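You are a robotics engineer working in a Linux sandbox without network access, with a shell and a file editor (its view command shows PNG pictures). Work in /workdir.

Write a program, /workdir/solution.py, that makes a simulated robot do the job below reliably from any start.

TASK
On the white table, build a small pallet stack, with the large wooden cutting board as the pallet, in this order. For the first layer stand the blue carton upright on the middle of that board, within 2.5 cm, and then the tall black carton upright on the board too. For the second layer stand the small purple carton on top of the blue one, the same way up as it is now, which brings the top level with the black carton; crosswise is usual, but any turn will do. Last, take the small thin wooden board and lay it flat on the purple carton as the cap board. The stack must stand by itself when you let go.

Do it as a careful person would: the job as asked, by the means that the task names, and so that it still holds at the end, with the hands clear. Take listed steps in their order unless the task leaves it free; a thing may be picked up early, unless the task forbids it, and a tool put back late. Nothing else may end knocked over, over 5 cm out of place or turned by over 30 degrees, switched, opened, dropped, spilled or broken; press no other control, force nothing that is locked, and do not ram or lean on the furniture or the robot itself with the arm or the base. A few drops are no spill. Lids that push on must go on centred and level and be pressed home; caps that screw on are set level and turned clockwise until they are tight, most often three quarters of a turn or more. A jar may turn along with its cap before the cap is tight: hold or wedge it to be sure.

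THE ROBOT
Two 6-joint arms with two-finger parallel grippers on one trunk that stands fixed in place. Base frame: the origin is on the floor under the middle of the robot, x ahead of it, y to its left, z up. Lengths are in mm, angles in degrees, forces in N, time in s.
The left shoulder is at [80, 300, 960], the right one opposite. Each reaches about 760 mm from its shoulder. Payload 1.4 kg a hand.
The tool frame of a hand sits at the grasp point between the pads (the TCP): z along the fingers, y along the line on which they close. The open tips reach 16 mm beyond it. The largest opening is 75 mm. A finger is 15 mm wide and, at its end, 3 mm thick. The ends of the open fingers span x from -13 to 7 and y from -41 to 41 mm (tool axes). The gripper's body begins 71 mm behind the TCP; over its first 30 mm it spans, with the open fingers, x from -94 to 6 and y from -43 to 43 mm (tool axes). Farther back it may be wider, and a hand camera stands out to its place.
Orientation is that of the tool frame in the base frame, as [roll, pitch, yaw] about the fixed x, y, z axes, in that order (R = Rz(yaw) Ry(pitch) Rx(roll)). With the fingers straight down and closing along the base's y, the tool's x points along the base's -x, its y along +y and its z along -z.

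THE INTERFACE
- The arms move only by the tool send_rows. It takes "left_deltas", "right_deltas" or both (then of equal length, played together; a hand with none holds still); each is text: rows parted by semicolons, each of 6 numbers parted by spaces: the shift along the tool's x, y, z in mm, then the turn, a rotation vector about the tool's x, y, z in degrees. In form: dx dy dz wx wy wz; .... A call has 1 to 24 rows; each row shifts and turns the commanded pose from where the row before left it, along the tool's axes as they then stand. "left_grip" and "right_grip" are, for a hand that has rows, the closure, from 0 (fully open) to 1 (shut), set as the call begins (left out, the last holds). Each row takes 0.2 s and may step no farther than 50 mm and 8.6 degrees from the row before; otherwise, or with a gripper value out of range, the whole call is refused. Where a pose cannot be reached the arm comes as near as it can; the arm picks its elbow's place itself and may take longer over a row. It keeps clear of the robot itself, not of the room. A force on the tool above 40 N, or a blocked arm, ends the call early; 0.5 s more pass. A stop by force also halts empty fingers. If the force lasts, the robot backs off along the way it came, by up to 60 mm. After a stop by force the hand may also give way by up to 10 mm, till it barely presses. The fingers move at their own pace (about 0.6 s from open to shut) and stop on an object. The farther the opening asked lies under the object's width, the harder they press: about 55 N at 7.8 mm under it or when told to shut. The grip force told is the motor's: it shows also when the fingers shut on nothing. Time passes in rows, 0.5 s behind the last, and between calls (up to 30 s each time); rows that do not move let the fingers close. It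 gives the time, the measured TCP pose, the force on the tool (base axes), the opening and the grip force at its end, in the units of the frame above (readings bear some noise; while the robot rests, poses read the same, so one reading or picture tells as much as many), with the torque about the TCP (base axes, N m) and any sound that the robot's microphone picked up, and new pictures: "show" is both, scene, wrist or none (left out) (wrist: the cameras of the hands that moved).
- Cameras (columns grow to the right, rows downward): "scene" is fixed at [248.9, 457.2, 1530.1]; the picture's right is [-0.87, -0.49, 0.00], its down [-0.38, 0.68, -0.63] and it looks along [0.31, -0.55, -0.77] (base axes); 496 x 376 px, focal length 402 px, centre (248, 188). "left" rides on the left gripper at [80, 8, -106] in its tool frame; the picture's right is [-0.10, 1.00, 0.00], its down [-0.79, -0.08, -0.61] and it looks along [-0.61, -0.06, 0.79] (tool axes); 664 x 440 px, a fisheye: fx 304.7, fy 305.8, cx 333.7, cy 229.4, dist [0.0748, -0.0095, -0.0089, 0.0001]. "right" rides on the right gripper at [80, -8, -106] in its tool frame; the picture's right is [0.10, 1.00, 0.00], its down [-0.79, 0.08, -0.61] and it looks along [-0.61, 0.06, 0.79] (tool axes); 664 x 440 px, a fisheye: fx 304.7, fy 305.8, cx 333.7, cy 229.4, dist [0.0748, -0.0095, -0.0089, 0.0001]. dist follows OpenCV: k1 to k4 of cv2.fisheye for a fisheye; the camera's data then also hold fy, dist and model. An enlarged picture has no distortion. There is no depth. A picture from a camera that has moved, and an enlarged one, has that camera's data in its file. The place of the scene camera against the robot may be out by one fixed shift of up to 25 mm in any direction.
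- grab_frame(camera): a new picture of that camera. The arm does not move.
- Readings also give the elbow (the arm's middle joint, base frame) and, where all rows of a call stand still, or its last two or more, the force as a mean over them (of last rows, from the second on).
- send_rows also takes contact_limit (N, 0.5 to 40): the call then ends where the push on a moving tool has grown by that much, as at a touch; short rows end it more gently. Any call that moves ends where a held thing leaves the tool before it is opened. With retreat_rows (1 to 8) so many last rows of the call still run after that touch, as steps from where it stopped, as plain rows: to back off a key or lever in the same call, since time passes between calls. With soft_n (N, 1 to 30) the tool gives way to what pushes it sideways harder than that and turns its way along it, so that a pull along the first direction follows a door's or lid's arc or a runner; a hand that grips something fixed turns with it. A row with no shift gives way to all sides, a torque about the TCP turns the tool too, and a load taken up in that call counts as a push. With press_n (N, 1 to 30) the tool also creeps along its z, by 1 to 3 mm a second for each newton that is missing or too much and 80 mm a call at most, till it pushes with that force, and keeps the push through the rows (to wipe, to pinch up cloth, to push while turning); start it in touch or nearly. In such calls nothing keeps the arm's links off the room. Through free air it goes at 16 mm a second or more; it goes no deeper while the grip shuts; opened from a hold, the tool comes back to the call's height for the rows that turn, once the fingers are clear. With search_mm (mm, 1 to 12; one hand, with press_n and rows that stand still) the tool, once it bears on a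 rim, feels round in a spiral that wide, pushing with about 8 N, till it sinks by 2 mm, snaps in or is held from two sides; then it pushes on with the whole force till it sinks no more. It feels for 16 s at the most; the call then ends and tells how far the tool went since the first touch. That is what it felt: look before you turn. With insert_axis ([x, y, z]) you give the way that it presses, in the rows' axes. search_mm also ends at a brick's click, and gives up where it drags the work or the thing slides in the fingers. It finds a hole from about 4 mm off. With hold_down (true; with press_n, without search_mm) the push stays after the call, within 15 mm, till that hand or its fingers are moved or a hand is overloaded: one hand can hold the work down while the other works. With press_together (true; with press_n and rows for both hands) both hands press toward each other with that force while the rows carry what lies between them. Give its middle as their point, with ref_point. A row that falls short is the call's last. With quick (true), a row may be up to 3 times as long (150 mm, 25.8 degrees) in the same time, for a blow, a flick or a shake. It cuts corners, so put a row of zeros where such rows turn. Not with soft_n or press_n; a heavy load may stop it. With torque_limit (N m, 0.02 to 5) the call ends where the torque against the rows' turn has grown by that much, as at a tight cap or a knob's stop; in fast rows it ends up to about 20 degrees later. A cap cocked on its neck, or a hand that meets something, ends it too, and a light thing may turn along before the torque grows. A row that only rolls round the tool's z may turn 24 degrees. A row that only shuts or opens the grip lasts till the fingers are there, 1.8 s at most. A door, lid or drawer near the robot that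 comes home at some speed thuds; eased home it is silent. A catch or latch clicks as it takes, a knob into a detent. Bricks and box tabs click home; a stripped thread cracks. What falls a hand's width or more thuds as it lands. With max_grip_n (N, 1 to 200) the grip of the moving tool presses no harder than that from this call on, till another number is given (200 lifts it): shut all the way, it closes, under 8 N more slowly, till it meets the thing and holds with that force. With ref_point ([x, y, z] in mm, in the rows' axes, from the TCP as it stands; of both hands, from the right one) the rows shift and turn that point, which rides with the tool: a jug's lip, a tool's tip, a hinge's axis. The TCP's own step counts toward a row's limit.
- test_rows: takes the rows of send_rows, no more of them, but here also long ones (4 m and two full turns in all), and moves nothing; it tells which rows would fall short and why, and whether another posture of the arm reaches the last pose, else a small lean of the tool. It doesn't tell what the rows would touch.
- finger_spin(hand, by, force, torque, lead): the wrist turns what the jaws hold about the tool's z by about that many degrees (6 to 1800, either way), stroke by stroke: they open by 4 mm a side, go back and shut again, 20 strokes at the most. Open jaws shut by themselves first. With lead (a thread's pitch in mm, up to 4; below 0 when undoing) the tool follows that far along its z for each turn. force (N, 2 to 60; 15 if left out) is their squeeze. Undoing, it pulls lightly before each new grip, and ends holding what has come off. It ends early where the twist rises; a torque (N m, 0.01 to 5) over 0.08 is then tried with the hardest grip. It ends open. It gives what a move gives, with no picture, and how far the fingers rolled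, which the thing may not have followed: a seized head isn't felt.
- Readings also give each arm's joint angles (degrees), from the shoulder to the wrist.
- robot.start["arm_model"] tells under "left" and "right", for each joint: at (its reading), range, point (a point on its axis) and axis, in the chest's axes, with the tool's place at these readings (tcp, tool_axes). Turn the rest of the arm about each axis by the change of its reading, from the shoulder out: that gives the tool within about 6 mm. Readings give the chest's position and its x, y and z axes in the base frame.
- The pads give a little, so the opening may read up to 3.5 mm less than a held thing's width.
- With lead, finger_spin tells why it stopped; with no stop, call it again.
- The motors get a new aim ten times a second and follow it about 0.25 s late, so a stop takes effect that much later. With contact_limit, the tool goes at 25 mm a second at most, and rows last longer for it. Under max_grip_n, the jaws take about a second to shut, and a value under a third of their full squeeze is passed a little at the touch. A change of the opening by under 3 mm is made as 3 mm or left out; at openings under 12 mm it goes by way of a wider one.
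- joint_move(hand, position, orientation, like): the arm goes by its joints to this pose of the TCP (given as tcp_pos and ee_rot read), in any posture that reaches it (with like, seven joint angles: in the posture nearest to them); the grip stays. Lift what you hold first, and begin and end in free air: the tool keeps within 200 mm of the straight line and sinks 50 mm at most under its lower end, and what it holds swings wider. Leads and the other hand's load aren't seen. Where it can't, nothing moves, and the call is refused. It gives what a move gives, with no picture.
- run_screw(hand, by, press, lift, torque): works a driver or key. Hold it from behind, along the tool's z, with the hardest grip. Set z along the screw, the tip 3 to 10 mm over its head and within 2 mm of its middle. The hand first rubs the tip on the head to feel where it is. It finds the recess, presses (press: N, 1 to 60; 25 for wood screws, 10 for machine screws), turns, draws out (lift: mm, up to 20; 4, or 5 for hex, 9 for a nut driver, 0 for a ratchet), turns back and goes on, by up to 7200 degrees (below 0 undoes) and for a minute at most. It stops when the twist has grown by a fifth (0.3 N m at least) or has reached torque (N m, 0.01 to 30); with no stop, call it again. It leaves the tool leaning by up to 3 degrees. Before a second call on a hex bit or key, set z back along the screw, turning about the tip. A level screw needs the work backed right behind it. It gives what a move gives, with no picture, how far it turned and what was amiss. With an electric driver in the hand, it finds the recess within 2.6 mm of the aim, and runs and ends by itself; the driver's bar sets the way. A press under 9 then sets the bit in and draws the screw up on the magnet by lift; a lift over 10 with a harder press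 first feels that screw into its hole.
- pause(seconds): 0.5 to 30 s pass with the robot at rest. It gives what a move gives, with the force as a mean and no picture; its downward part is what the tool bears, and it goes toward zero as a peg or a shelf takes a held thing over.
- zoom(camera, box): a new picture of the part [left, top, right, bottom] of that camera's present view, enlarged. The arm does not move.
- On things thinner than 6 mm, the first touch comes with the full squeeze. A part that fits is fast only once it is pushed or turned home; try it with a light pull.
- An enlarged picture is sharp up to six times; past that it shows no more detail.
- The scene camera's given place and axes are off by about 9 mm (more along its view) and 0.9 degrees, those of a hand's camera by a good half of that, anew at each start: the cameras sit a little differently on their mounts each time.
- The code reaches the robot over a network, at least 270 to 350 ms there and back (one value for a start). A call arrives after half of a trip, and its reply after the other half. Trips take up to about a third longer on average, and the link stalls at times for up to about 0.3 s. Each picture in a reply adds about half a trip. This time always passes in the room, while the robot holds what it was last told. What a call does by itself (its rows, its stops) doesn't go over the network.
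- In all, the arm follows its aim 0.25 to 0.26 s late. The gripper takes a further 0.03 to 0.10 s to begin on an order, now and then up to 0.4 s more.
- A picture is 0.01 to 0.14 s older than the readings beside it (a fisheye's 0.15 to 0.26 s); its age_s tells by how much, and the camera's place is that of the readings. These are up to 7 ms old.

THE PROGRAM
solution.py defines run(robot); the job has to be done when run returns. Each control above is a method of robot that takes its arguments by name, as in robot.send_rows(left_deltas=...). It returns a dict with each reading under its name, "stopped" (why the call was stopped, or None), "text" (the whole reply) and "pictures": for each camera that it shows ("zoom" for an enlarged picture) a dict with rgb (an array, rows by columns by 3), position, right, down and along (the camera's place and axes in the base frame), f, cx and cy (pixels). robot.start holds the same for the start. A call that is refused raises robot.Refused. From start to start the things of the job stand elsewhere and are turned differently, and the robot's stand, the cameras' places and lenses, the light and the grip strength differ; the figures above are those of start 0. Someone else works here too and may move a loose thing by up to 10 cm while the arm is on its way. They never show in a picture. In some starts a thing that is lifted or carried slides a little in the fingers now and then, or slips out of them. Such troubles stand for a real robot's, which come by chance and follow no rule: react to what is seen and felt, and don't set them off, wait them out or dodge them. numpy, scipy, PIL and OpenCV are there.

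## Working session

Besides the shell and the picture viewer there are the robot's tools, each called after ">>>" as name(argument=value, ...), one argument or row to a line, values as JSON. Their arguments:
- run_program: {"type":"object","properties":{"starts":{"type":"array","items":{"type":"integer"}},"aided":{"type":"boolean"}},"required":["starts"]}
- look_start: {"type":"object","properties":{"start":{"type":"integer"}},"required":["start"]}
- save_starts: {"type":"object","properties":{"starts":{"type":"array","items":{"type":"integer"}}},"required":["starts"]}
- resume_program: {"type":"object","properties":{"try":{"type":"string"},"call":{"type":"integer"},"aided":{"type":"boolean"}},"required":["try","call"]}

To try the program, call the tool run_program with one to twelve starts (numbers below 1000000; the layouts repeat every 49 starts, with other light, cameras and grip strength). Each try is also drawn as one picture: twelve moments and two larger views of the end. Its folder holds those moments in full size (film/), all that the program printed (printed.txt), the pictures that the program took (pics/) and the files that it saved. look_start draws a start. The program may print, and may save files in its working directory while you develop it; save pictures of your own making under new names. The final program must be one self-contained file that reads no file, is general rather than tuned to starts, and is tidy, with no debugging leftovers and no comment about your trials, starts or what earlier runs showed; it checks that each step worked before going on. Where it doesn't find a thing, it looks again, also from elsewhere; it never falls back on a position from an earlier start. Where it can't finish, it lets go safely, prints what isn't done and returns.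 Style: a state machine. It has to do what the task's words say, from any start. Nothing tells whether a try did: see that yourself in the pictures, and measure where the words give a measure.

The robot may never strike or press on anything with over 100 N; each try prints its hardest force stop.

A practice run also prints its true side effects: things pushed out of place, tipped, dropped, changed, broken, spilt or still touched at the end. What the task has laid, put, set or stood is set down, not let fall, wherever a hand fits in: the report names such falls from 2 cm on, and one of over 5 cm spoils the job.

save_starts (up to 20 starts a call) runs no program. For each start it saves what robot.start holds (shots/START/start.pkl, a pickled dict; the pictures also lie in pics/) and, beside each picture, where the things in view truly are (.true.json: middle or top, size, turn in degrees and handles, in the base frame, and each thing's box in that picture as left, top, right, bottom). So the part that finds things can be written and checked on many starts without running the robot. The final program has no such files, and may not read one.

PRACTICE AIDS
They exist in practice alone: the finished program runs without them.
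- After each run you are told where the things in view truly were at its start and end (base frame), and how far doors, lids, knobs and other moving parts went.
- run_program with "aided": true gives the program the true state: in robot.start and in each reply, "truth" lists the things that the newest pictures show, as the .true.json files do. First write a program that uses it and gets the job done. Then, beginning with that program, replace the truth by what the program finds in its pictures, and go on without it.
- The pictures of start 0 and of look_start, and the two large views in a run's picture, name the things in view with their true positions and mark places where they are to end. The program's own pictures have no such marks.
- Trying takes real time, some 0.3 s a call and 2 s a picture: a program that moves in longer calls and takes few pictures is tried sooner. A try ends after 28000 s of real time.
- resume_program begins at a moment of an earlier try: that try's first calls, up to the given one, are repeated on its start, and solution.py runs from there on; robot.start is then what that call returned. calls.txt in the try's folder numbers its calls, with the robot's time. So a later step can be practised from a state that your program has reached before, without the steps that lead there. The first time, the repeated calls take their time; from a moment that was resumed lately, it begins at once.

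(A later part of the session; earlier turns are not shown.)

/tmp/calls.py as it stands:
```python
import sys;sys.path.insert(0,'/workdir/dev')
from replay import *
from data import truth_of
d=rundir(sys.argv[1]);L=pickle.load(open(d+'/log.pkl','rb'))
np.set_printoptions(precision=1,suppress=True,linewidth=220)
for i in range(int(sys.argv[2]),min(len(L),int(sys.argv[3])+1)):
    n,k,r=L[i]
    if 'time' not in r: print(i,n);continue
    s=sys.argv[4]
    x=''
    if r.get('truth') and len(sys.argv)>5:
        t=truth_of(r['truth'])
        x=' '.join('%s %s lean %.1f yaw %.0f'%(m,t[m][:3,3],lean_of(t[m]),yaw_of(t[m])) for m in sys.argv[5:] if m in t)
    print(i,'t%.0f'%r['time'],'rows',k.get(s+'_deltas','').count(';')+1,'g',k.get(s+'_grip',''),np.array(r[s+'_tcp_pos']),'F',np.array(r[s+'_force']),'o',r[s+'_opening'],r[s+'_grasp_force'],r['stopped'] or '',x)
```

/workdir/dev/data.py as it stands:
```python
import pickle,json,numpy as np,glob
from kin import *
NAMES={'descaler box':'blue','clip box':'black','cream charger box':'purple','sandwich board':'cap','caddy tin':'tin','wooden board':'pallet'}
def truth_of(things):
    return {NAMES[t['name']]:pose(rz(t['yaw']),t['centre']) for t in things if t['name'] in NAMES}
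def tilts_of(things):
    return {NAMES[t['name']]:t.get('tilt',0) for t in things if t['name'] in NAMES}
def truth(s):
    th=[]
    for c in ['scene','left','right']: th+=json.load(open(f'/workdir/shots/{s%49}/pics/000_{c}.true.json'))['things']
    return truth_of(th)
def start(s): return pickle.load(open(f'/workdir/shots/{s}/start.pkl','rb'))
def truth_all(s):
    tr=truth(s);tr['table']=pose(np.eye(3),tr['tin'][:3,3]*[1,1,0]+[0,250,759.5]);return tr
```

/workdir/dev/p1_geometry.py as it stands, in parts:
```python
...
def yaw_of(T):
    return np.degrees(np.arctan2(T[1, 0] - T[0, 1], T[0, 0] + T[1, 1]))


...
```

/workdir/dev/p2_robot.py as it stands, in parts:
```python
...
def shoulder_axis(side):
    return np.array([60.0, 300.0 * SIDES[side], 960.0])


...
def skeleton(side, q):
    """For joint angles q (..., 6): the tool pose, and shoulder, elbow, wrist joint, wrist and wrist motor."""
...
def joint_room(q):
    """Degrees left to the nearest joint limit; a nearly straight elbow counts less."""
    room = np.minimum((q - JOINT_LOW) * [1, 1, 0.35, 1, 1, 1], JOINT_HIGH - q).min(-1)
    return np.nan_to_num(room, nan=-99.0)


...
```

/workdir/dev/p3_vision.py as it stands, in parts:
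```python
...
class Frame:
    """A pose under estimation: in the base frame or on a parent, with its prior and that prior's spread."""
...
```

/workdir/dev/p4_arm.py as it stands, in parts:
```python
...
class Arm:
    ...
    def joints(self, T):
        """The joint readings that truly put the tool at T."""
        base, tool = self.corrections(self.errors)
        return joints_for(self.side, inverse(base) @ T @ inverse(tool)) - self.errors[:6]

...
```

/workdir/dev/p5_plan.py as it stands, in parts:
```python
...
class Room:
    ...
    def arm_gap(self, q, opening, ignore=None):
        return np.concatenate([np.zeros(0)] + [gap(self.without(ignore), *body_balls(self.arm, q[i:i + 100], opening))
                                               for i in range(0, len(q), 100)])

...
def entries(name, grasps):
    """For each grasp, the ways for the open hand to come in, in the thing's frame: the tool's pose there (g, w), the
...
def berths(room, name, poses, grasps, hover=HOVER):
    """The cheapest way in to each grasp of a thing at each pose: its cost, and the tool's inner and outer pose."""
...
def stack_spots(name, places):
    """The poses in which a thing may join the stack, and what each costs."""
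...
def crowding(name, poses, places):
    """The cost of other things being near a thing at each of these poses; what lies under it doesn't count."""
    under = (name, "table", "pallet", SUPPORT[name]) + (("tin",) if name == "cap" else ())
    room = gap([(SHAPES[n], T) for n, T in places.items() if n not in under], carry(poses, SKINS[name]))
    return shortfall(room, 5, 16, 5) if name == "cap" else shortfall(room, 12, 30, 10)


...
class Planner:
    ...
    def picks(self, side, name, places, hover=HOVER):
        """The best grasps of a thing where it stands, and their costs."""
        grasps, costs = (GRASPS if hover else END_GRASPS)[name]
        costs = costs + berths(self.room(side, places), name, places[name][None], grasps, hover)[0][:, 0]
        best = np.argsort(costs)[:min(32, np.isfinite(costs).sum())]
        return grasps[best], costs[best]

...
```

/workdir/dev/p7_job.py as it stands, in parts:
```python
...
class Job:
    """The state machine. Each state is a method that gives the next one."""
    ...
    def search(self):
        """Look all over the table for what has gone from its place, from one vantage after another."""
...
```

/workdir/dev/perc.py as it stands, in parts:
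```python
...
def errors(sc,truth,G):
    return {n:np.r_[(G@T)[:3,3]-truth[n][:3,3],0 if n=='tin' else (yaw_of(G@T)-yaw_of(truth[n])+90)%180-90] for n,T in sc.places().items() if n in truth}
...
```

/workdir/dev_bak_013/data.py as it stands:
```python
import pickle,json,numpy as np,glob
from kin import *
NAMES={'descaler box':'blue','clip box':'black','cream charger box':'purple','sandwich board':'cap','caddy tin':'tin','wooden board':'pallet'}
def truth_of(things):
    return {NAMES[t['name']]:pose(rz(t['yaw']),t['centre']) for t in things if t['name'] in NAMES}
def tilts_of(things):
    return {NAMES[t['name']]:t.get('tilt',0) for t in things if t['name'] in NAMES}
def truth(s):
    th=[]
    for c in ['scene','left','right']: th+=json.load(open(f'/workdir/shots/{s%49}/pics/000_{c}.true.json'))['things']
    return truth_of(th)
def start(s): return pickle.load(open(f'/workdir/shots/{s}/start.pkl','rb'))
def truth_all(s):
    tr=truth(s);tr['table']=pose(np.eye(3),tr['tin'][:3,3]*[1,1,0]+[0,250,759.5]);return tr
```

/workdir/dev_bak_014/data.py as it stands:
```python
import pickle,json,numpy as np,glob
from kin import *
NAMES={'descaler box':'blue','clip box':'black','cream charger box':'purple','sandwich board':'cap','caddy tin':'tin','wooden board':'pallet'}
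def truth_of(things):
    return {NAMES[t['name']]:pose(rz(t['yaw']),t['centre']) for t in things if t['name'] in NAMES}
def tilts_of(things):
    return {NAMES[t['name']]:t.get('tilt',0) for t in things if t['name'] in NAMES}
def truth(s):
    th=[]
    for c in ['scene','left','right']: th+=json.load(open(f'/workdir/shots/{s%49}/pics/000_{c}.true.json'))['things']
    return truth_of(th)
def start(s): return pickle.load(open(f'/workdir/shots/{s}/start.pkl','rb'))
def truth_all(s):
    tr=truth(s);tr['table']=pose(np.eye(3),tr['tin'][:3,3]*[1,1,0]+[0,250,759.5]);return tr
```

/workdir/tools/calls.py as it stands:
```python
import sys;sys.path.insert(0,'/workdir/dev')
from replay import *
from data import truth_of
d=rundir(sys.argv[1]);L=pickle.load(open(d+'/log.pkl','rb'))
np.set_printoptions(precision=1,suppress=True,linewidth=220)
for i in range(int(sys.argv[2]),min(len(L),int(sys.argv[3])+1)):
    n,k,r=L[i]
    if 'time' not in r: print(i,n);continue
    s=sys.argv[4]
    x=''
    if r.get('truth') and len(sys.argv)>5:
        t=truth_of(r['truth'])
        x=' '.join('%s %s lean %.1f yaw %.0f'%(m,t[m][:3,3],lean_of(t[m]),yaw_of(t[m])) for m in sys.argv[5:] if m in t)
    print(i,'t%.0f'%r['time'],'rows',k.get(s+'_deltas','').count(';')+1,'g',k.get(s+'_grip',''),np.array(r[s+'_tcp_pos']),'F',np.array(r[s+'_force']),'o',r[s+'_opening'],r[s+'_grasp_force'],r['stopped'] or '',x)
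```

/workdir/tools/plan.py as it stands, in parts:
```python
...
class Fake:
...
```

```bash
cd /workdir; sed -n '/^grip t=1[23]/,/^choose t=209/p' runs/014_start28/trace.txt | cut -c1-220;  python3 tools/calls.py 014_start28 54 86 left blue pallet | cut -c1-230; sed -n '/^set_down t=632/,$p' runs/014_start28/trace.txt | cut -c1-220
```

```text
grip t=128 cpu=24 
gripped t=135 cpu=24 open 49.3 force [-0.9  0.1  1.3] grip 16.0
lift t=135 cpu=24 
   dev [58] 17 mm 1.6 deg
  [60] BLU 120/135+13/13+50/51(1,2,2,0) grasp [-3.5 -0.1 57.1] lean 0.8/1 z 827 
aim t=141 cpu=26 
   dev [61] 17 mm 1.9 deg
  [63] BLU 117/134+8/9+47/55(1,0,1,-0) grasp [-3.5 -0.2 57.1] lean 1.8/2 z 829 
  !! [64] pallet moved [592. -91. 767.] -> [591. -95. 767.] yaw 175->176 tilt 0
  [66] BLU 117/125+14/16+51/52(0,0,0,0) grasp [ 0.6  0.3 64. ] lean 4.0/4 z 854 
aim t=153 cpu=29 
  [69] BLU 102/105+21/26+50/53(0,-0,1,-0) grasp [ 1.9  0.6 74.2] lean 4.1/4 z 849 
aim t=160 cpu=32 
   dev [70] 13 mm 1.2 deg
  [72] BLU 104/106+22/25+51/53(0,-0,1,-1) *tin 28/54+13/21+0/5(-1,-3,0,0) grasp [ 1.9  0.8 74.2] lean 3.2/3 z 869 
  [75] BLU 99/100+23/26+49/53(0,-0,0,-1) *tin 27/53+13/21+0/4(-0,-3,0,0) grasp [ 3.4  0.9 78.4] lean 4.3/4 z 858 
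aim t=172 cpu=36 
  [78] BLU 99/101+24/27+51/54(1,-1,0,-1) grasp [ 3.3  1.  78.4] lean 2.3/2 z 870 
  [81] BLU 98/100+24/27+48/51(1,-0,-0,-1) grasp [ 3.4  0.9 78.4] lean 0.4/0 z 859 
set_down t=183 cpu=39 blue left cost 1.3 serves None tilt 52 at [ 3.4  0.9 78.4] target [591.3 -91.9 838.7]
  [86] BLU 100/102+25/28+49/54(1,1,1,-1) *tin 25/55+13/21+1/4(1,-2,1,0) grasp [ 3.5  1.  78.4] lean 0.1/0 z 846 
  [90] BLU 99/101+15/18+49/54(1,-1,-0,-1) *tin 31/64+12/21+0/3(0,-3,1,0) grasp [ 3.5  0.8 78.3] lean 0.6/0 z 839 
let_go t=199 cpu=44 open 49.0 force [ 7.5 -6.3 -1.5] grip 15.1
unloaded t=203 cpu=44 open 49.0 force [ 4.5 -4.  -0.2] grip 14.9
released t=205 cpu=44 open 72.1 force [-1.7  0.3 -1.1] grip 0.1
  [95]   
choose t=209 cpu=45 
54 t131 rows 2 g  [660.7  81.9 858.6] F [ 1.3 -1.5  1.3] o 72.1 0.0  blue [671.  87. 825.] lean 0.0 yaw 0 pallet [592. -91. 767.] lean 0.0 yaw 175
55 t134 rows 4 g 1.0 [660.1  82.7 856.2] F [-0.4  0.2  1.3] o 49.6 9.9  blue [671.  87. 825.] lean 0.0 yaw 0 pallet [592. -91. 767.] lean 0.0 yaw 175
56 t135 rows 4 g 1.0 [660.2  82.8 856.2] F [-0.9  0.1  1.3] o 49.3 16.0  blue [671.  87. 825.] lean 0.0 yaw 0 pallet [592. -91. 767.] lean 0.0 yaw 175
57 t137 rows 5 g  [660.2  83.4 859.8] F [-0.2  0.  -5.6] o 49.3 15.1  blue [670.  87. 826.] lean 0.0 yaw 0 pallet [592. -91. 767.] lean 0.0 yaw 175
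58 t140 rows 8 g  [664.1  83.2 896.3] F [ 1.7 -1.2 -1.3] o 49.3 16.6  blue [667.  88. 825.] lean 0.0 yaw -2 pallet [592. -91. 767.] lean 0.0 yaw 175
59 t141 rows 1 g  [664.1  83.2 896.3] F [ 2.5 -1.  -2.5] o 49.3 16.8  blue [667.  88. 825.] lean 0.0 yaw -2 pallet [592. -91. 767.] lean 0.0 yaw 175
60 zoom
61 t146 rows 7 g  [636.8  34.3 899.1] F [-1.2  1.2 -5.2] o 49.3 16.4  blue [639.  43. 827.] lean 0.0 yaw -3 pallet [592. -91. 767.] lean 0.0 yaw 175
62 t147 rows 1 g  [636.9  34.1 899.6] F [-1.5  0.6 -5.7] o 49.3 16.6  blue [639.  43. 828.] lean 0.0 yaw -3 pallet [592. -91. 767.] lean 0.0 yaw 175
63 zoom
64 t152 rows 8 g  [614.9 -16.1 932.6] F [ 0.1 -1.4 -3. ] o 49.3 16.5  blue [619.  -9. 853.] lean 0.0 yaw -5 pallet [591. -95. 767.] lean 0.0 yaw 176
65 t153 rows 1 g  [614.9 -16.2 932.9] F [ 0.8  0.3 -5.4] o 49.3 16.8  blue [619.  -9. 853.] lean 0.0 yaw -5 pallet [591. -95. 767.] lean 0.0 yaw 176
66 zoom
67 t159 rows 10 g  [602.7 -48.2 937.8] F [ 1.3 -1.6 -5.8] o 49.0 15.5  blue [604. -44. 848.] lean 0.0 yaw -22 pallet [591. -95. 767.] lean 0.0 yaw 176
68 t160 rows 1 g  [602.7 -48.2 937.9] F [ 2.7 -2.8 -3.6] o 49.0 15.4  blue [604. -44. 848.] lean 0.0 yaw -22 pallet [591. -95. 767.] lean 0.0 yaw 176
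69 zoom
70 t165 rows 5 g  [599.4 -76.8 956.7] F [-11.9  10.8  -5. ] o 49.0 15.4  blue [602. -69. 868.] lean 0.0 yaw -28 pallet [591. -95. 767.] lean 0.0 yaw 176
71 t166 rows 1 g  [599.5 -76.8 957.2] F [-7.3  5.7 -4.6] o 49.0 15.3  blue [602. -69. 868.] lean 0.0 yaw -28 pallet [591. -95. 767.] lean 0.0 yaw 176
72 zoom
73 t171 rows 6 g  [ 591.9 -105.7  950.1] F [-7.2  6.3 -4.3] o 49.0 15.2  blue [595. -96. 858.] lean 0.0 yaw -33 pallet [591. -95. 767.] lean 0.0 yaw 176
74 t172 rows 1 g  [ 591.9 -105.7  950.2] F [-6.8  6.  -4.6] o 49.0 15.2  blue [595. -96. 858.] lean 0.0 yaw -33 pallet [591. -95. 767.] lean 0.0 yaw 176
75 zoom
76 t176 rows 4 g  [ 583.2 -111.1  962.7] F [ 4.  -2.9 -1.6] o 49.0 15.0  blue [584. -98. 870.] lean 0.0 yaw -37 pallet [591. -95. 767.] lean 0.0 yaw 176
77 t177 rows 1 g  [ 583.3 -110.9  962.2] F [-3.   3.1 -2.5] o 49.0 15.1  blue [584. -98. 870.] lean 0.0 yaw -37 pallet [591. -95. 767.] lean 0.0 yaw 176
78 zoom
79 t182 rows 6 g  [ 591.6 -109.5  951.1] F [ 2.4 -1.8 -2.7] o 49.0 15.5  blue [588. -98. 859.] lean 0.0 yaw -34 pallet [591. -95. 767.] lean 0.0 yaw 176
80 t183 rows 1 g  [ 591.3 -110.6  950.8] F [-2.6  2.6 -2.5] o 49.0 15.1  blue [588. -98. 859.] lean 0.0 yaw -34 pallet [591. -95. 767.] lean 0.0 yaw 176
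81 zoom
82 t188 rows 6 g  [ 593.3 -107.3  932. ] F [ 5.9 -4.6 -0.9] o 49.0 15.5  blue [588. -96. 840.] lean 0.0 yaw -33 pallet [591. -95. 767.] lean 0.0 yaw 176
83 t189 rows 3 g  [ 592.7 -106.   940.9] F [-4.8  3.4 -5.1] o 49.0 15.2  blue [587. -95. 849.] lean 0.0 yaw -33 pallet [591. -95. 767.] lean 0.0 yaw 176
84 t190 rows 2 g  [ 594.2 -107.2  937.9] F [ 5.5 -4.4 -1.2] o 49.0 15.1  blue [589. -97. 845.] lean 0.0 yaw -33 pallet [591. -95. 767.] lean 0.0 yaw 176
85 t191 rows 1 g  [ 594.2 -107.2  937.8] F [ 4.6 -4.9 -2.7] o 49.0 15.7  blue [589. -97. 845.] lean 0.0 yaw -33 pallet [591. -95. 767.] lean 0.0 yaw 176
86 zoom
set_down t=632 cpu=155 cap left cost 8.9 serves None tilt -0 at [-72.   45.5   0.2] target [591.7 -95.9 979.1]
   dev [312] 11 mm 1.2 deg
  [315] *tin 0/0+18/38+0/0(16,9,0,0) CAP 72/87+9/10+71/71(1,-1,1,0) grasp [-71.9  45.    0.1] lean 0.3/1 z 988 
  [319] *tin 0/0+19/38+0/0(16,9,0,0) CAP 71/87+8/9+71/71(1,-1,2,1) grasp [-71.7  45.1   0.1] lean 1.5/2 z 988 
  [325] *tin 0/0+19/38+0/0(16,9,0,0) CAP 80/86+9/9+69/71(1,-1,2,-0) grasp [-72.2  44.1  -0.1] lean 9.6/10 z 989 
   dev [328] 10 mm 1.8 deg
  [331] *tin 0/0+20/38+0/0(16,9,0,0) *CAP 82/86+9/10+42/70(0,4,6,1) grasp [-73.9  41.8  -0. ] lean 0.6/0 z 985 
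aim t=687 cpu=163 
   dev [332] 11 mm 1.0 deg
  [334] *tin 0/0+20/38+0/0(16,9,0,0) CAP 81/97+10/11+70/70(0,-0,2,-1) grasp [-73.5  43.5   0.2] lean 2.4/3 z 983 
   dev [335] 14 mm 2.3 deg
  [337] *tin 0/0+19/38+0/0(16,9,0,0) CAP 78/88+7/12+69/69(0,-1,2,-1) grasp [-72.1  43.8   0.1] lean 5.8/6 z 991 
set_down t=700 cpu=167 cap left cost 7.7 serves None tilt -1 at [-73.9  41.8  -0. ] target [592.5 -92.6 979.9]
  [342] *tin 0/0+20/38+0/0(16,9,0,0) CAP 79/87+10/12+69/69(1,-1,2,0) grasp [-71.9  44.7   0.1] lean 1.0/0 z 986 
  [345] *tin 0/0+19/37+0/0(16,9,0,0) CAP 64/70+9/11+69/71(-0,-0,3,1) grasp [-73.   43.8  -0. ] lean 0.7/1 z 982 
let_go t=721 cpu=171 open 9.9 force [ 1.8 -0.6  0.3] grip 44.5
unloaded t=725 cpu=171 open 9.9 force [ 1.4 -2.   1.4] grip 44.9
released t=727 cpu=171 open 51.7 force [-0.5  0.4  0.3] grip 0.0
stopped out of reach t=727 cpu=171 
recover t=727 cpu=171 
  [350] *tin 0/0+19/37+0/0(16,9,0,0)  
choose t=729 cpu=171 
withdraw t=729 cpu=171 
  [352] *tin 0/0+19/37+0/0(16,9,0,0)  
report t=739 cpu=180 
```

```bash
cd /workdir; cat > tools/slides.py <<'E'
import re,glob,sys
for f in sorted(sum([glob.glob('/workdir/runs/%s*/trace.txt'%a) for a in sys.argv[1:]],[])):
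    cur=None;out=[]
    for l in open(f):
        m=re.match(r'fetch .*? (\w+) (left|right) .*tilt (-?\d+) at \[(.*?)\]',l)
        if m: plan=(m[1],m[3],[float(x) for x in m[4].split()])
        if l.startswith('gripped'): cur=[plan[2]];force=l.split()[-1]
        m=re.search(r'grasp \[(.*?)\] lean (\S+)/(\S*) z (\d+)',l)
        if m and cur is not None: cur.append([float(x) for x in m[1].split()]+[float(m[2]),float(m[4])])
        if cur is not None and (l.startswith('released') or 'left the' in l):
            s=[];last=cur[0]
            for k,c in enumerate(cur[1:]):
                if abs(c[2]-last[2])+abs(c[0]-last[0])+abs(c[1]-last[1])>5 and (k or abs(c[2]-last[2])>7): s.append('%d:(%.0f,%.0f,%.0f) l%.0f z%.0f'%(k,*c))
                last=c
            if s or 'left the' in l: out.append('   %s t%s F%s (%.0f,%.0f,%.0f) n=%d %s %s'%(plan[0],plan[1],force,*plan[2],len(cur)-1,' '.join(s),'LOST' if 'left the' in l else ''))
            cur=None
    print(f.split('/')[-2]);print(*out,sep='\n') if out else 0
E
python3 tools/slides.py 012 013 014; cat /tmp/t25.out
```

```text
012_start1
012_start10
012_start16
012_start18
012_start19
012_start2
012_start20
012_start29
012_start39
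012_start9Traceback (most recent call last):
  File "/workdir/tools/slides.py", line 7, in <module>
    if l.startswith('gripped'): cur=[plan[2]];force=l.split()[-1]
                                     ^^^^
NameError: name 'plan' is not defined
```

```bash
cd /workdir; grep -h -E '^(fetch|gripped)' runs/013_start1/trace.txt | head -3; sed -i 's/r.fetch .\*? (\\w+) (left|right)/r'"'"'(?:fetch|approach) .*? (\\w+) (left|right)/' tools/slides.py; python3 tools/slides.py 014; grep -h -E '^[a-z]' runs/013_start1/trace.txt | head
```

```text
fetch t=66 cpu=11 blue left cost 2.2 serves None tilt 40 target [519.  -44.7 839. ]
gripped t=108 cpu=13 open 49.2 force [ 2.4 -1.1  0.5] grip 14.5
fetch t=163 cpu=31 black right cost 9.1 serves None tilt 80 target [460.3  45.5 876.4]
014_start1
   blue t40 F15.1 (0,0,23) n=8 0:(5,0,59) l1 z825 
   black t80 F15.0 (0,0,48) n=9 7:(1,-0,41) l0 z881 
014_start11
   blue t40 F14.3 (0,0,23) n=10 6:(-1,0,30) l2 z862 
   cap t0 F44.6 (-73,-44,0) n=10 2:(-79,-46,-0) l4 z966 
014_start12
014_start14
014_start22
   black t20 F12.6 (0,0,48) n=6 4:(-2,0,58) l1 z861 
   cap t0 F38.0 (-73,44,0) n=10 5:(-71,42,-0) l2 z1019 
014_start24
   black t60 F14.6 (0,0,48) n=9 6:(0,-1,54) l1 z895 
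   purple t40 F14.6 (0,0,6) n=14 11:(3,-0,9) l0 z954 
014_start28
   blue t60 F16.0 (-10,0,23) n=10 0:(-4,-0,57) l1 z827 2:(1,0,64) l4 z854 3:(2,1,74) l4 z849 5:(3,1,78) l4 z858 
   black t60 F12.5 (0,0,48) n=8 4:(0,-0,51) l1 z897 5:(0,-0,45) l1 z900 
   cap t0 F45.2 (-73,44,0) n=16 3:(-69,49,0) l3 z1002 5:(-74,43,-0) l4 z1025 
014_start3
014_start37
014_start4
   blue t70 F13.7 (0,0,39) n=10 0:(3,-0,62) l0 z829 
   black t60 F14.1 (0,0,48) n=2  LOST
   black t60 F13.8 (0,0,48) n=9 4:(-2,1,55) l1 z928 
   purple t50 F14.2 (0,0,17) n=13 2:(-1,-0,21) l6 z894 
014_start6
   black t70 F10.8 (0,0,48) n=9 5:(1,0,46) l0 z922 7:(-3,1,47) l3 z884 
014_start8
   blue t70 F15.0 (0,0,23) n=8 3:(0,-0,28) l4 z872 
   black t60 F13.1 (0,0,48) n=9 0:(1,-0,56) l0 z874 3:(2,-0,44) l1 z927 
   purple t50 F15.9 (0,0,6) n=1  LOST
   cap t0 F45.9 (-73,44,0) n=42 6:(-74,41,0) l5 z1009 33:(-70,42,-0) l4 z1014 34:(-73,45,-0) l4 z1024 
survey t=0 cpu=0 
choose t=66 cpu=11 
fetch t=66 cpu=11 blue left cost 2.2 serves None tilt 40 target [519.  -44.7 839. ]
enter t=89 cpu=12 
grip t=102 cpu=13 
gripped t=108 cpu=13 open 49.2 force [ 2.4 -1.1  0.5] grip 14.5
lift t=108 cpu=13 
aim t=113 cpu=15 
aim t=118 cpu=17 
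set_down t=141 cpu=24 blue left cost 0.7 serves None tilt 38 target [518.8 -44.7 839. ]
```

```bash
cd /workdir; for x in "1 blue" "4 blue" "4 black" "8 purple"; do set -- $x; echo "== $x"; n=$(awk -v w=$2 '/^fetch/{k=($4==w);side=$5} /^gripped/&&k{g=1} g&&/\[[0-9]+\]/{match($0,/\[[0-9]+\]/);print substr($0,RSTART+1,RLENGTH-2),side;exit}' runs/014_start$1/trace.txt); set -- $1 $2 $n; python3 tools/calls.py 014_start$1 $(($3-5)) $(($3+8)) $4 $2 | grep -v zoom| cut -c1-230; done
```

```text
== 1 blue
49 t114 rows 2 g  [611.8 159.5 855.6] F [-4.   1.7 -0.1] o 72.0 0.2  blue [608. 164. 825.] lean 0.0 yaw 0
50 t116 rows 2 g  [612.2 158.3 855.5] F [-6.3  1.3 -0.1] o 72.0 0.0  blue [608. 164. 825.] lean 0.0 yaw 0
51 t117 rows 2 g  [614.  159.7 855.6] F [0.  1.  1.6] o 72.0 0.1  blue [608. 164. 825.] lean 0.0 yaw 0
52 t120 rows 4 g 1.0 [614.  160.2 855.2] F [-3.6  1.6  0.9] o 49.2 15.1  blue [608. 164. 825.] lean 0.0 yaw 0
53 t122 rows 5 g  [612.  160.9 860.1] F [-1.9  1.6 -6.4] o 49.2 14.4  blue [605. 165. 828.] lean 0.0 yaw 0
54 t125 rows 8 g  [619.  159.6 889.2] F [ 0.7  0.5 -3.5] o 49.2 12.1  blue [610. 163. 826.] lean 0.0 yaw 0
55 t126 rows 1 g  [619.  159.6 889.2] F [-0.4  0.6 -3.5] o 49.2 12.5  blue [609. 163. 826.] lean 0.0 yaw 0
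57 t131 rows 6 g  [593.3 112.5 893.1] F [-2.6  0.6 -4.8] o 49.2 12.2  blue [583. 118. 829.] lean 0.0 yaw -6
58 t132 rows 1 g  [592.8 112.5 893.2] F [ 3.4 -1.3 -3.1] o 49.2 12.0  blue [582. 118. 829.] lean 0.0 yaw -6
60 t136 rows 7 g  [574.1  64.2 920.4] F [ 0.6  0.6 -5. ] o 49.2 12.2  blue [565.  71. 855.] lean 0.0 yaw -13
61 t138 rows 1 g  [574.1  64.1 920.5] F [ 1.7  0.  -5.6] o 49.2 11.9  blue [565.  70. 856.] lean 0.0 yaw -13
== 4 blue
47 t132 rows 2 g  [724.  198.2 868.1] F [ 4.2 -1.6 -1.7] o 72.0 0.0  blue [720. 200. 825.] lean 0.0 yaw 0
48 t135 rows 4 g 1.0 [723.1 199.  866.7] F [-0.8 -0.3  0.1] o 49.3 13.7  blue [720. 200. 825.] lean 0.0 yaw 0
49 t137 rows 5 g  [722.  199.  869.3] F [ 1.7  0.4 -4.9] o 49.3 13.4  blue [718. 200. 826.] lean 0.0 yaw 0
50 t140 rows 8 g  [725.5 198.1 895.2] F [ 8.4 -1.4 -3.6] o 49.6 10.6  blue [719. 202. 825.] lean 0.0 yaw -2
51 t141 rows 1 g  [725.7 199.3 895.3] F [ 5.4 -1.3 -4.9] o 49.6 11.5  blue [719. 202. 825.] lean 0.0 yaw -2
53 t148 rows 8 g  [726.5 164.6 911.7] F [-6.3  1.4 -3.6] o 49.3 14.3  blue [722. 172. 842.] lean 0.0 yaw -14
54 t149 rows 1 g  [726.5 164.6 911.7] F [-5.9  1.4 -2. ] o 49.3 14.4  blue [722. 172. 842.] lean 0.0 yaw -14
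56 t158 rows 7 g  [714.9 122.3 921. ] F [-1.1  0.5 -6.6] o 49.3 14.8  blue [709. 131. 850.] lean 0.0 yaw -24
57 t159 rows 1 g  [714.9 122.2 920.9] F [-0.4  0.2 -6. ] o 49.3 14.5  blue [709. 131. 850.] lean 0.0 yaw -24
59 t164 rows 7 g  [704.2  78.4 957.8] F [ 0.6  1.2 -3.7] o 49.3 14.8  blue [701.  87. 888.] lean 0.0 yaw -34
60 t165 rows 1 g  [704.2  78.3 957.5] F [-6.8  2.4 -3.2] o 49.3 14.6  blue [701.  87. 888.] lean 0.0 yaw -34
== 4 black
124 t280 rows 4 g 1.0 [510.5 130.1 913.6] F [-3.4  1.4  0.1] o 59.1 10.1  black [506. 129. 863.] lean 0.0 yaw 43
125 t282 rows 4 g 1.0 [510.6 130.1 913.6] F [-2.8  1.4  1.2] o 58.8 14.1  black [506. 129. 863.] lean 0.0 yaw 43
126 t284 rows 5 g  [508.9 130.8 918.2] F [-0.9  0.6 -5.9] o 58.8 13.8  black [504. 130. 866.] lean 0.0 yaw 43
127 t286 rows 8 g  [511.6 130.  938.9] F [ 5.7 -8.3 -3.1] o 58.8 14.2  black [507. 129. 886.] lean 0.0 yaw 43
128 t288 rows 1 g  [511.7 129.4 939.3] F [ 1.3 -2.6 -4.1] o 58.8 14.7  black [507. 128. 887.] lean 0.0 yaw 43
130 t294 rows 7 g  [505.6  93.2 959.8] F [ 3.4 -4.4 -2.2] o 58.8 14.7  black [502.  94. 907.] lean 0.0 yaw 32
131 t295 rows 1 g  [505.6  93.2 959.8] F [ 3.9 -4.  -1.7] o 58.8 14.0  black [502.  94. 907.] lean 0.0 yaw 32
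133 t301 rows 11 g  [508.4  66.5 976.8] F [0.4 0.  0.7] o 33.9 0.1 stopped in row 8 (left hand): the held thing left the tool; the commanded pose is now the measured one black [513.  77. 863.] lean 0.0 yaw 24
134 t302 rows 2 g  [510.9  68.2 980. ] F [ 1.  -3.6  0.8] o 15.4 0.4  black [514.  75. 863.] lean 0.0 yaw 24
135 t304 rows 4 g 0.0 [509.4  65.7 979.6] F [0.2 0.5 0.6] o 74.5 0.0  black [512.  79. 862.] lean 0.0 yaw 24
136 t306 rows 1 g  [509.4  65.7 979.6] F [-0.1  0.3  0. ] o 74.5 0.2  black [512.  79. 862.] lean 0.0 yaw 24
== 8 purple
295 t572 rows 2 g  [ 540.8 -276.1  810.2] F [5.5 1.3 0.1] o 58.1 0.0  purple [ 531. -315.  795.] lean 0.0 yaw -105
296 t574 rows 2 g  [ 541.1 -276.6  809.8] F [-5.9 -0.1 -0.1] o 58.1 0.1  purple [ 531. -315.  795.] lean 0.0 yaw -105
297 t576 rows 4 g 1.0 [ 541.3 -277.4  810. ] F [-3.1  0.1  0.8] o 38.9 10.7  purple [ 532. -315.  795.] lean 0.0 yaw -106
298 t578 rows 4 g 1.0 [ 541.3 -277.3  810. ] F [-3.   0.5  0.2] o 38.9 15.4  purple [ 532. -315.  795.] lean 0.0 yaw -106
299 t582 rows 14 g  [ 513.6 -266.6  810.7] F [ 6.9 -0.9 -0.2] o 38.9 14.7  purple [ 506. -308.  796.] lean 0.0 yaw -105
300 t585 rows 14 g  [ 450.5 -246.5  810. ] F [ 4.8 -0.5  0.1] o 38.9 15.3  purple [ 442. -288.  795.] lean 0.0 yaw -106
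301 t586 rows 2 g  [ 451.9 -247.2  809.9] F [3.7 0.7 0. ] o 38.9 15.0  purple [ 442. -288.  795.] lean 0.0 yaw -106
302 t588 rows 4 g 0.22666666666666668 [ 451.8 -247.   809.9] F [ 1.7 -0.9 -0.3] o 57.8 0.1  purple [ 442. -288.  795.] lean 0.0 yaw -106
303 t591 rows 9 g  [ 448.8 -246.9  853.7] F [-0.4 -0.2 -1.6] o 57.8 0.1  purple [ 442. -288.  795.] lean 0.0 yaw -106
304 t592 rows 1 g  [ 448.8 -246.9  853.8] F [ 0.1 -0.1 -2.5] o 57.8 0.1  purple [ 442. -288.  795.] lean 0.0 yaw -106
306 t598 rows 3 g  [ 453.5 -254.1  864.8] F [ 8.2 -0.2 -0.1] o 57.8 0.0  purple [ 442. -288.  795.] lean 0.0 yaw -106
307 t599 rows 1 g  [ 453.5 -254.9  864.9] F [ 4.   0.5 -0.3] o 57.8 0.1  purple [ 442. -288.  795.] lean 0.0 yaw -106
```

```bash
cd /workdir; cat /tmp/t25.out; cat > /tmp/t26.py <<'E'
import sys;sys.path.insert(0,'/workdir/dev')
from replay import *
np.set_printoptions(precision=2,suppress=True,linewidth=200)
R=[]
for f in glob.glob('/tmp/rec_*.pkl'):
    rec=pickle.load(open(f,'rb'));last={}
    for r in rec:
        p=last.get(r['side']);last[r['side']]=r;r['run']=f[9:-4]
        if p is None or not np.isfinite(r['told']).all(): continue
        r['m']=r['q']-p['q'];r['p']=p;P=skeleton(r['side'],r['q'])[1];r['reach']=np.linalg.norm(P[3,:2]-shoulder_axis(r['side'])[:2]);R.append(r)
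for name,sel in(('empty',[r for r in R if r['weight']==0 and not r['held']]),('carry',[r for r in R if r['weight']>0 and r['state']=='carry'])):
    print(name,len(sel))
    for j in range(6):
        S=[r for r in sel if abs(r['m'][j])>.5]
        y=np.array([r['told'][j]-r['q'][j] for r in S]);w=np.array([np.sign(r['m'][j]) for r in S]);reach=np.array([r['reach'] for r in S])/500;sag=np.array([r['sag'][j] for r in S])
        for cols in([w,sag,1+0*w],[w,w*reach,sag,1+0*w],[w,w*reach,w*abs(sag),sag,1+0*w]):
            A=np.array(cols).T;c=np.linalg.lstsq(A,y,rcond=None)[0];print('  ',j,len(S),c,'%.2f'%(y-A@c).std(),end=' |')
        print(' sag rms %.2f'%np.sqrt((sag**2).mean()))
for n in STEPS:
    sel=[r for r in R if r['weight']>0 and r['state']=='carry' and r['held']==n]
    for run in sorted({r['run'] for r in sel}):
        S=[r for r in sel if r['run']==run];o=[]
        for j in(1,2,3):
            dr=[0,.85*1,.35,.34][j]
            y=np.array([r['told'][j]-r['q'][j]-dr*r['way'][j]*(r['reach']/500 if j==1 else 1) for r in S]);sag=np.array([r['sag'][j] for r in S]);o.append((y@sag)/(sag@sag))
        print(n,run,np.array(o))
E
python3 /tmp/t26.py
```

```text
empty 438
   0 367 [ 0.24  0.   -0.02] 0.14 |   0 367 [ 0.28 -0.05  0.   -0.01] 0.14 |   0 367 [ 0.28 -0.05  0.    0.   -0.01] 0.14 | sag rms 0.00
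   1 380 [ 0.68  0.   -0.06] 0.30 |   1 380 [-0.14  1.    0.   -0.09] 0.26 |   1 380 [-0.14  1.    0.    0.   -0.09] 0.26 | sag rms 0.00
   2 370 [ 0.35  0.   -0.16] 0.46 |   2 370 [ 0.42 -0.08  0.   -0.16] 0.46 |   2 370 [ 0.42 -0.08  0.    0.   -0.16] 0.46 | sag rms 0.00
   3 386 [0.32 0.   0.03] 0.44 |   3 386 [ 0.4  -0.1   0.    0.02] 0.44 |   3 386 [ 0.4  -0.1   0.    0.    0.02] 0.44 | sag rms 0.00
   4 359 [ 0.38  0.   -0.06] 0.20 |   4 359 [ 0.62 -0.3   0.   -0.05] 0.20 |   4 359 [ 0.62 -0.3   0.    0.   -0.05] 0.20 | sag rms 0.00
   5 366 [ 0.31  0.   -0.02] 0.23 |   5 366 [ 0.31  0.    0.   -0.02] 0.23 |   5 366 [ 0.31  0.    0.    0.   -0.02] 0.23 | sag rms 0.00
carry 101
   0 98 [0.21 0.   0.01] 0.13 |   0 98 [ 0.31 -0.11  0.    0.01] 0.13 |   0 98 [ 0.31 -0.11  0.    0.    0.01] 0.13 | sag rms 0.00
   1 96 [0.77 1.34 0.22] 0.48 |   1 96 [0.1  0.75 1.26 0.12] 0.47 |   1 96 [0.18 0.35 0.29 1.28 0.13] 0.47 | sag rms 0.98
   2 97 [ 0.42  0.7  -0.23] 0.56 |   2 97 [ 0.58 -0.18  0.69 -0.24] 0.56 |   2 97 [ 0.54 -0.52  0.46  0.52 -0.36] 0.55 | sag rms 0.78
   3 92 [ 0.31  1.11 -0.01] 0.48 |   3 92 [ 0.08  0.26  1.12 -0.01] 0.48 |   3 92 [-0.09  0.21  0.12  1.15  0.05] 0.48 | sag rms 1.79
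   4 97 [ 0.4   0.89 -0.03] 0.27 |   4 97 [ 0.99 -0.66  0.93 -0.  ] 0.26 |   4 97 [ 0.88 -0.61  0.15  0.95 -0.02] 0.25 | sag rms 0.66
   5 82 [ 0.3   0.59 -0.01] 0.19 |   5 82 [ 0.46 -0.18  0.53 -0.01] 0.19 |   5 82 [ 0.48 -0.2   0.76 -0.2  -0.  ] 0.19 | sag rms 0.14
blue 014_start1 [1.21 0.8  1.24]
blue 014_start11 [1.38 0.78 1.28]
blue 014_start12 [1.45 0.02 1.35]
blue 014_start24 [1.21 1.26 1.  ]
black 014_start1 [1.21 0.7  1.16]
black 014_start11 [0.96 1.38 1.01]
black 014_start12 [1.2  0.94 1.17]
black 014_start24 [1.07 1.38 1.09]
purple 014_start1 [0.79 1.62 0.78]
purple 014_start11 [1.15 0.74 1.04]
purple 014_start12 [0.91 1.21 1.  ]
purple 014_start24 [0.89 1.39 0.92]
cap 014_start1 [1.58 1.38 0.94]
cap 014_start11 [0.91 1.92 1.39]
cap 014_start12 [0.93 0.69 1.39]
```

```bash
cd /workdir; sleep 200; cat /tmp/t25.out; ls -la /tmp/snap*; python3 - <<'E'
import pickle
d=pickle.load(open('/workdir/shots/0/start.pkl','rb'))
for j in d['arm_model']['right']['joints'] if isinstance(d['arm_model']['right'],dict) and 'joints' in d['arm_model']['right'] else d['arm_model']['right'].items(): print(j)
E
```

```text
Not done: no safe way was found to move the cap board. The cap board is not upright on the purple carton.
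Interrupted: stopped in row 8 (left hand): the held thing left the tool; the commanded pose is now the measured one
Not done: no safe way was found to move the cap board. The cap board is not upright on the purple carton.
-rw-r--r-- 1 agent agent 20243 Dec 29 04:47 /tmp/snap_014_start24.pkl
-rw-r--r-- 1 agent agent 16903 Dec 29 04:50 /tmp/snap_014_start28.pkl
-rw-r--r-- 1 agent agent 26841 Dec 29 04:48 /tmp/snap_014_start4.pkl
-rw-r--r-- 1 agent agent 25209 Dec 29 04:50 /tmp/snap_014_start8.pkl
('at', [-0.31, 26.73, 0.0, 93.27, 59.67, 90.32, -0.18])
('range', [[-148.0, 173.0], [-88.0, 118.0], [0.0, 0.0], [2.0, 175.0], [-88.0, 88.0], [2.0, 178.0], [-118.0, 118.0]])
('point', [[60.0, -300.0, -40.9], [80.0, -300.1, 0.0], [80.0, -300.1, 0.0], [198.7, -300.7, 235.8], [440.9, -302.1, 165.2], [480.8, -302.3, 91.5], [441.5, -302.3, 55.9]])
('axis', [[0.0, 0.0, 1.0], [0.0055, 1.0, 0.0], [0.0, 0.0, 0.0], [0.0055, 1.0, 0.0], [0.0055, 1.0, 0.0], [-1.0, 0.0055, -0.0058], [0.0057, -0.0057, -1.0]])
('slides', [False, False, False, False, False, False, False])
('tcp', [398.3, -302.9, -75.3])
('tool_axes', [[-1.0, 0.0023, -0.0058], [0.0024, 1.0, -0.0057], [0.0057, -0.0057, -1.0]])
```

```bash
cd /workdir; cat > /tmp/t27.py <<'E'
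import sys;sys.path.insert(0,'/workdir/dev');sys.path.insert(0,'/workdir/tools')
import pickle
from plan import *
np.set_printoptions(precision=1,suppress=True,linewidth=200)
def load(run,k):
    s=pickle.load(open('/tmp/snap_%s.pkl'%run,'rb'))[k];job=Job(Fake(start(0)))
    for n,a in job.arms.items(): a.__dict__.update(s['arms'][n])
    job.scene.things={n:Frame(T) for n,T in s['places'].items()};job.served=s['served']
    return job,s['places']
if __name__=='__main__':
  for run in sys.argv[1:]:
    for k in(-2,-1):
        job,P=load(run,k);print(run,k,{n:(T[:3,3].round(),round(yaw_of(T))) for n,T in P.items()})
        for side in SIDES:
            a=job.arms[side];print(side,'err',a.errors[:6],a.errors[6:12],a.errors[12:18],a.errors[18:])
            g,c=job.planner.picks(side,'cap',P);print(len(g),c)
            room=job.planner.room(side,P)
            G,C=GRASPS['cap'];inner,way,cost=entries('cap',G);T=P['cap']@inner;q=a.joints(T);jr=joint_room(q)
            ok=(jr>-8)&np.isfinite(cost)
            rows=[]
            for gi in np.flatnonzero(ok.any(1)):
                w=np.where(ok[gi],jr[gi],-99).argmax();gp=room.arm_gap(q[gi,w][None],52,'cap')[0]
                if gp>0:
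                    poses,pc=stack_spots('cap',P);b=(berths(room,'cap',poses,G[gi:gi+1])[0][0]+crowding('cap',poses,P)).min()
                    z=T[gi,w,:3,2];rows.append((jr[gi,w],'g',G[gi,:3,3],'h%.0f'%np.degrees(np.arctan2(z[1],z[0])),'roll %d'%np.sign(G[gi,2,1]),'own %.1f'%C[gi],'q',q[gi,w],'gap %.0f'%gp,'place %.1f'%b))
            rows.sort(key=lambda r:-r[0])
            if k==-1:
                for r in rows[:14]: print('  %.1f'%r[0],*r[1:])
E
python3 /tmp/t27.py 014_start4 014_start24
```

```text
014_start4 -2 {'table': (array([ 622., -125.,  759.]), 0), 'pallet': (array([ 629., -100.,  767.]), 21), 'blue': (array([ 631., -100.,  839.]), -55), 'black': (array([525., -85., 876.]), 111), 'purple': (array([629., -98., 939.]), 36), 'tin': (array([ 625., -377.,  820.]), 7), 'cap': (array([ 626., -378.,  885.]), 0)}
left err [-0.3  1.  -0.3  0.8 -1.2 -2.3] [-0.4 -7.5  1.2  0.3 -0.7  0.4] [ 0.7 -0.1 -1.2  0.1 -0.   0. ] [-0.6 -0.3  0.2 -0.  -0.1  0.1]
0 []
right err [ 0.1  1.  -0.  -0.2  0.7  2.7] [  0.6 -10.4   2.2  -0.1  -0.9   0.1] [ 0.9  0.3 -0.4 -0.2  0.1  0. ] [-0.2  1.6  1.  -0.   0.1  0. ]
32 [2.2 2.2 2.3 2.6 2.7 2.7 2.8 3.2 3.3 3.3 3.4 3.7 3.7 3.7 3.8 3.8 3.9 3.9 3.9 4.2 4.3 4.3 4.3 4.4 4.4 4.4 4.5 4.5 4.5 4.6 4.6 4.7]
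014_start4 -1 {'table': (array([ 622., -125.,  759.]), 0), 'pallet': (array([ 630., -102.,  767.]), 21), 'blue': (array([631., -99., 839.]), -55), 'black': (array([536., -97., 876.]), 120), 'purple': (array([630., -96., 939.]), 35), 'tin': (array([ 624., -377.,  820.]), 7), 'cap': (array([ 626., -378.,  885.]), 0)}
left err [-0.3  1.  -0.3  0.8 -1.2 -2.3] [-0.4 -7.5  1.2  0.3 -0.7  0.4] [ 0.7 -0.1 -1.2  0.1 -0.   0. ] [-0.7 -0.3  0.1 -0.  -0.2  0.1]
0 []
right err [ 0.1  1.  -0.  -0.1  0.7  2.6] [  0.7 -10.1   2.2  -0.1  -0.9   0.1] [ 0.8  0.3 -0.7 -0.2  0.1  0. ] [ 0.1  0.6 -1.2 -0.3  0.1 -0.1]
32 [2.2 2.2 2.3 2.5 2.6 2.9 2.9 3.  3.3 3.3 3.7 3.7 3.7 3.7 3.8 3.8 3.9 3.9 3.9 3.9 4.  4.2 4.2 4.2 4.3 4.4 4.4 4.4 4.5 4.5 4.6 4.8]
  33.3 g [-51.1 -44.    0. ] h20 roll 1 own 1.0 q [-29.3  47.4 110.6 -51.5  41.3  74.9] gap 12 place inf
  31.9 g [-73. -44.   0.] h20 roll 1 own 1.1 q [-30.8  44.9 116.  -54.   39.9  74.2] gap 30 place inf
  31.1 g [-73.  22.   0.] h-40 roll -1 own 1.3 q [ 12.8  44.4 118.4 -56.9 140.5 -79.9] gap 19 place inf
  31.1 g [-73. -22.   0.] h20 roll 1 own 0.7 q [-28.1  43.9 119.2 -56.9  42.4  75.4] gap 22 place inf
  29.4 g [-51.1  44.    0. ] h-40 roll -1 own 0.6 q [ 15.   47.4 110.7 -51.4 142.6 -78.8] gap 12 place inf
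  28.6 g [-73.  44.   0.] h-40 roll -1 own 1.0 q [ 15.8  44.8 116.8 -54.5 143.4 -78.4] gap 29 place inf
  28.6 g [-51.1 -44.    0. ] h10 roll 1 own 1.4 q [-27.3  44.9 118.  -59.4  53.   79.1] gap 12 place inf
  28.4 g [-73.   0.   0.] h20 roll 1 own 1.1 q [-25.3  42.9 122.  -59.6  45.2  76.5] gap 17 place inf
  27.9 g [-51.1  44.    0. ] h-30 roll -1 own 0.7 q [ 13.2  44.9 118.5 -60.1 131.3 -83.3] gap 11 place inf
  26.0 g [-73.   0.   0.] h30 roll 1 own 1.6 q [-27.   45.3 114.1 -49.9  34.   71.2] gap 16 place inf
  25.9 g [-73.  22.   0.] h20 roll 1 own 2.2 q [-22.3  42.2 124.4 -62.1  48.   77.6] gap 19 place inf
  25.8 g [-73. -44.   0.] h10 roll 1 own 1.5 q [-28.7  42.7 123.3 -62.2  51.5  78.6] gap 30 place inf
  24.6 g [-73.  44.   0.] h-30 roll -1 own 0.9 q [ 14.   42.6 124.3 -63.4 132.  -83.1] gap 30 place inf
  23.8 g [-73.  44.   0.] h20 roll 1 own 3.9 q [-19.2  41.5 126.6 -64.2  51.   78.7] gap 29 place inf
014_start24 -2 {'table': (array([ 618., -118.,  759.]), 0), 'pallet': (array([ 608., -117.,  767.]), 13), 'blue': (array([ 607., -120.,  839.]), 14), 'black': (array([509., -89., 877.]), 114), 'purple': (array([ 607., -120.,  939.]), -152), 'tin': (array([ 630., -372.,  820.]), -1), 'cap': (array([ 624., -370.,  885.]), 1)}
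left err [-0.1  0.8  0.   1.3  0.9 -3.8] [-0.8 -2.9  0.2  0.2 -0.9  0.1] [ 1.2 -0.2 -0.9  0.3 -0.   0.1] [ 0.4 -1.9 -0.2 -0.1 -0.   0. ]
0 []
right err [-0.   1.1 -0.  -0.8 -1.2  3.6] [-5.1 -6.3  2.4 -0.2 -1.1 -0. ] [ 0.7  0.1 -0.7 -0.1  0.   0. ] [-1.8  1.7  1.2 -0.   0.2 -0.1]
32 [1.9 2.2 2.3 2.4 2.4 2.4 2.4 2.5 2.6 2.6 2.7 2.7 2.7 2.8 2.9 2.9 3.  3.1 3.1 3.1 3.3 3.4 3.7 3.7 3.8 3.9 3.9 3.9 3.9 3.9 4.  4. ]
014_start24 -1 {'table': (array([ 618., -118.,  759.]), 0), 'pallet': (array([ 607., -117.,  768.]), 13), 'blue': (array([ 607., -122.,  839.]), 14), 'black': (array([510., -90., 877.]), 116), 'purple': (array([ 608., -120.,  939.]), -152), 'tin': (array([ 630., -372.,  820.]), -1), 'cap': (array([ 624., -369.,  885.]), 0)}
left err [-0.1  0.8  0.   1.3  0.9 -3.8] [-0.8 -2.9  0.2  0.2 -0.9  0.1] [ 1.2 -0.2 -0.9  0.3 -0.   0.1] [ 0.6 -2.  -0.2 -0.1 -0.1  0. ]
0 []
right err [-0.   1.1  0.  -0.8 -1.2  3.6] [-4.9 -6.3  2.7 -0.2 -1.1 -0. ] [ 0.8  0.1 -0.7 -0.1  0.   0. ] [-0.3  0.2  1.3 -0.2  0.2  0. ]
32 [1.9 2.2 2.3 2.4 2.5 2.5 2.6 2.6 2.6 2.7 2.8 2.8 2.9 2.9 3.  3.  3.2 3.2 3.2 3.2 3.3 3.4 3.5 3.7 3.7 3.8 3.9 3.9 3.9 3.9 3.9 4. ]
  34.2 g [-73. -44.   0.] h20 roll 1 own 1.1 q [-30.   45.1 116.2 -53.8  42.2  73.4] gap 35 place inf
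  33.9 g [-51.1 -44.    0. ] h20 roll 1 own 1.0 q [-28.5  47.5 110.7 -51.3  43.6  74. ] gap 16 place inf
  31.3 g [-73. -22.   0.] h20 roll 1 own 0.7 q [-27.3  44.  119.3 -56.7  44.7  74.6] gap 28 place inf
  29.3 g [-51.1  44.    0. ] h-30 roll -1 own 0.7 q [ 14.3  45.4 117.7 -58.7 133.8 -84. ] gap 20 place inf
  28.9 g [-73.  22.   0.] h-40 roll -1 own 1.3 q [ 13.8  44.9 117.4 -55.2 143.1 -80.4] gap 28 place inf
  28.9 g [-51.1 -44.    0. ] h10 roll 1 own 1.4 q [-26.3  45.  118.1 -59.1  55.3  78.2] gap 15 place inf
  28.6 g [-73.   0.   0.] h20 roll 1 own 1.1 q [-24.4  43.1 122.  -59.4  47.5  75.7] gap 24 place inf
  28.3 g [-73.   0.   0.] h30 roll 1 own 1.6 q [-26.1  45.5 114.1 -49.8  36.3  70.4] gap 24 place inf
  26.8 g [-51.1  44.    0. ] h-40 roll -1 own 0.6 q [ 16.   48.  109.7 -49.6 145.2 -79.3] gap 6 place inf
  26.2 g [-73.  22.   0.] h20 roll 1 own 2.2 q [-21.4  42.3 124.4 -61.8  50.3  76.8] gap 28 place inf
  26.1 g [-73.  44.   0.] h-40 roll -1 own 1.0 q [ 16.8  45.3 115.8 -52.6 145.9 -78.8] gap 12 place inf
  26.1 g [-73.  44.   0.] h-30 roll -1 own 0.9 q [ 15.   43.  123.5 -61.9 134.6 -83.7] gap 39 place inf
  26.1 g [-73. -44.   0.] h10 roll 1 own 1.5 q [-27.8  42.8 123.4 -61.9  53.9  77.7] gap 34 place inf
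  25.8 g [-73. -22.   0.] h30 roll 1 own 0.9 q [-28.8  46.5 110.9 -46.3  33.8  68.8] gap 27 place inf
```

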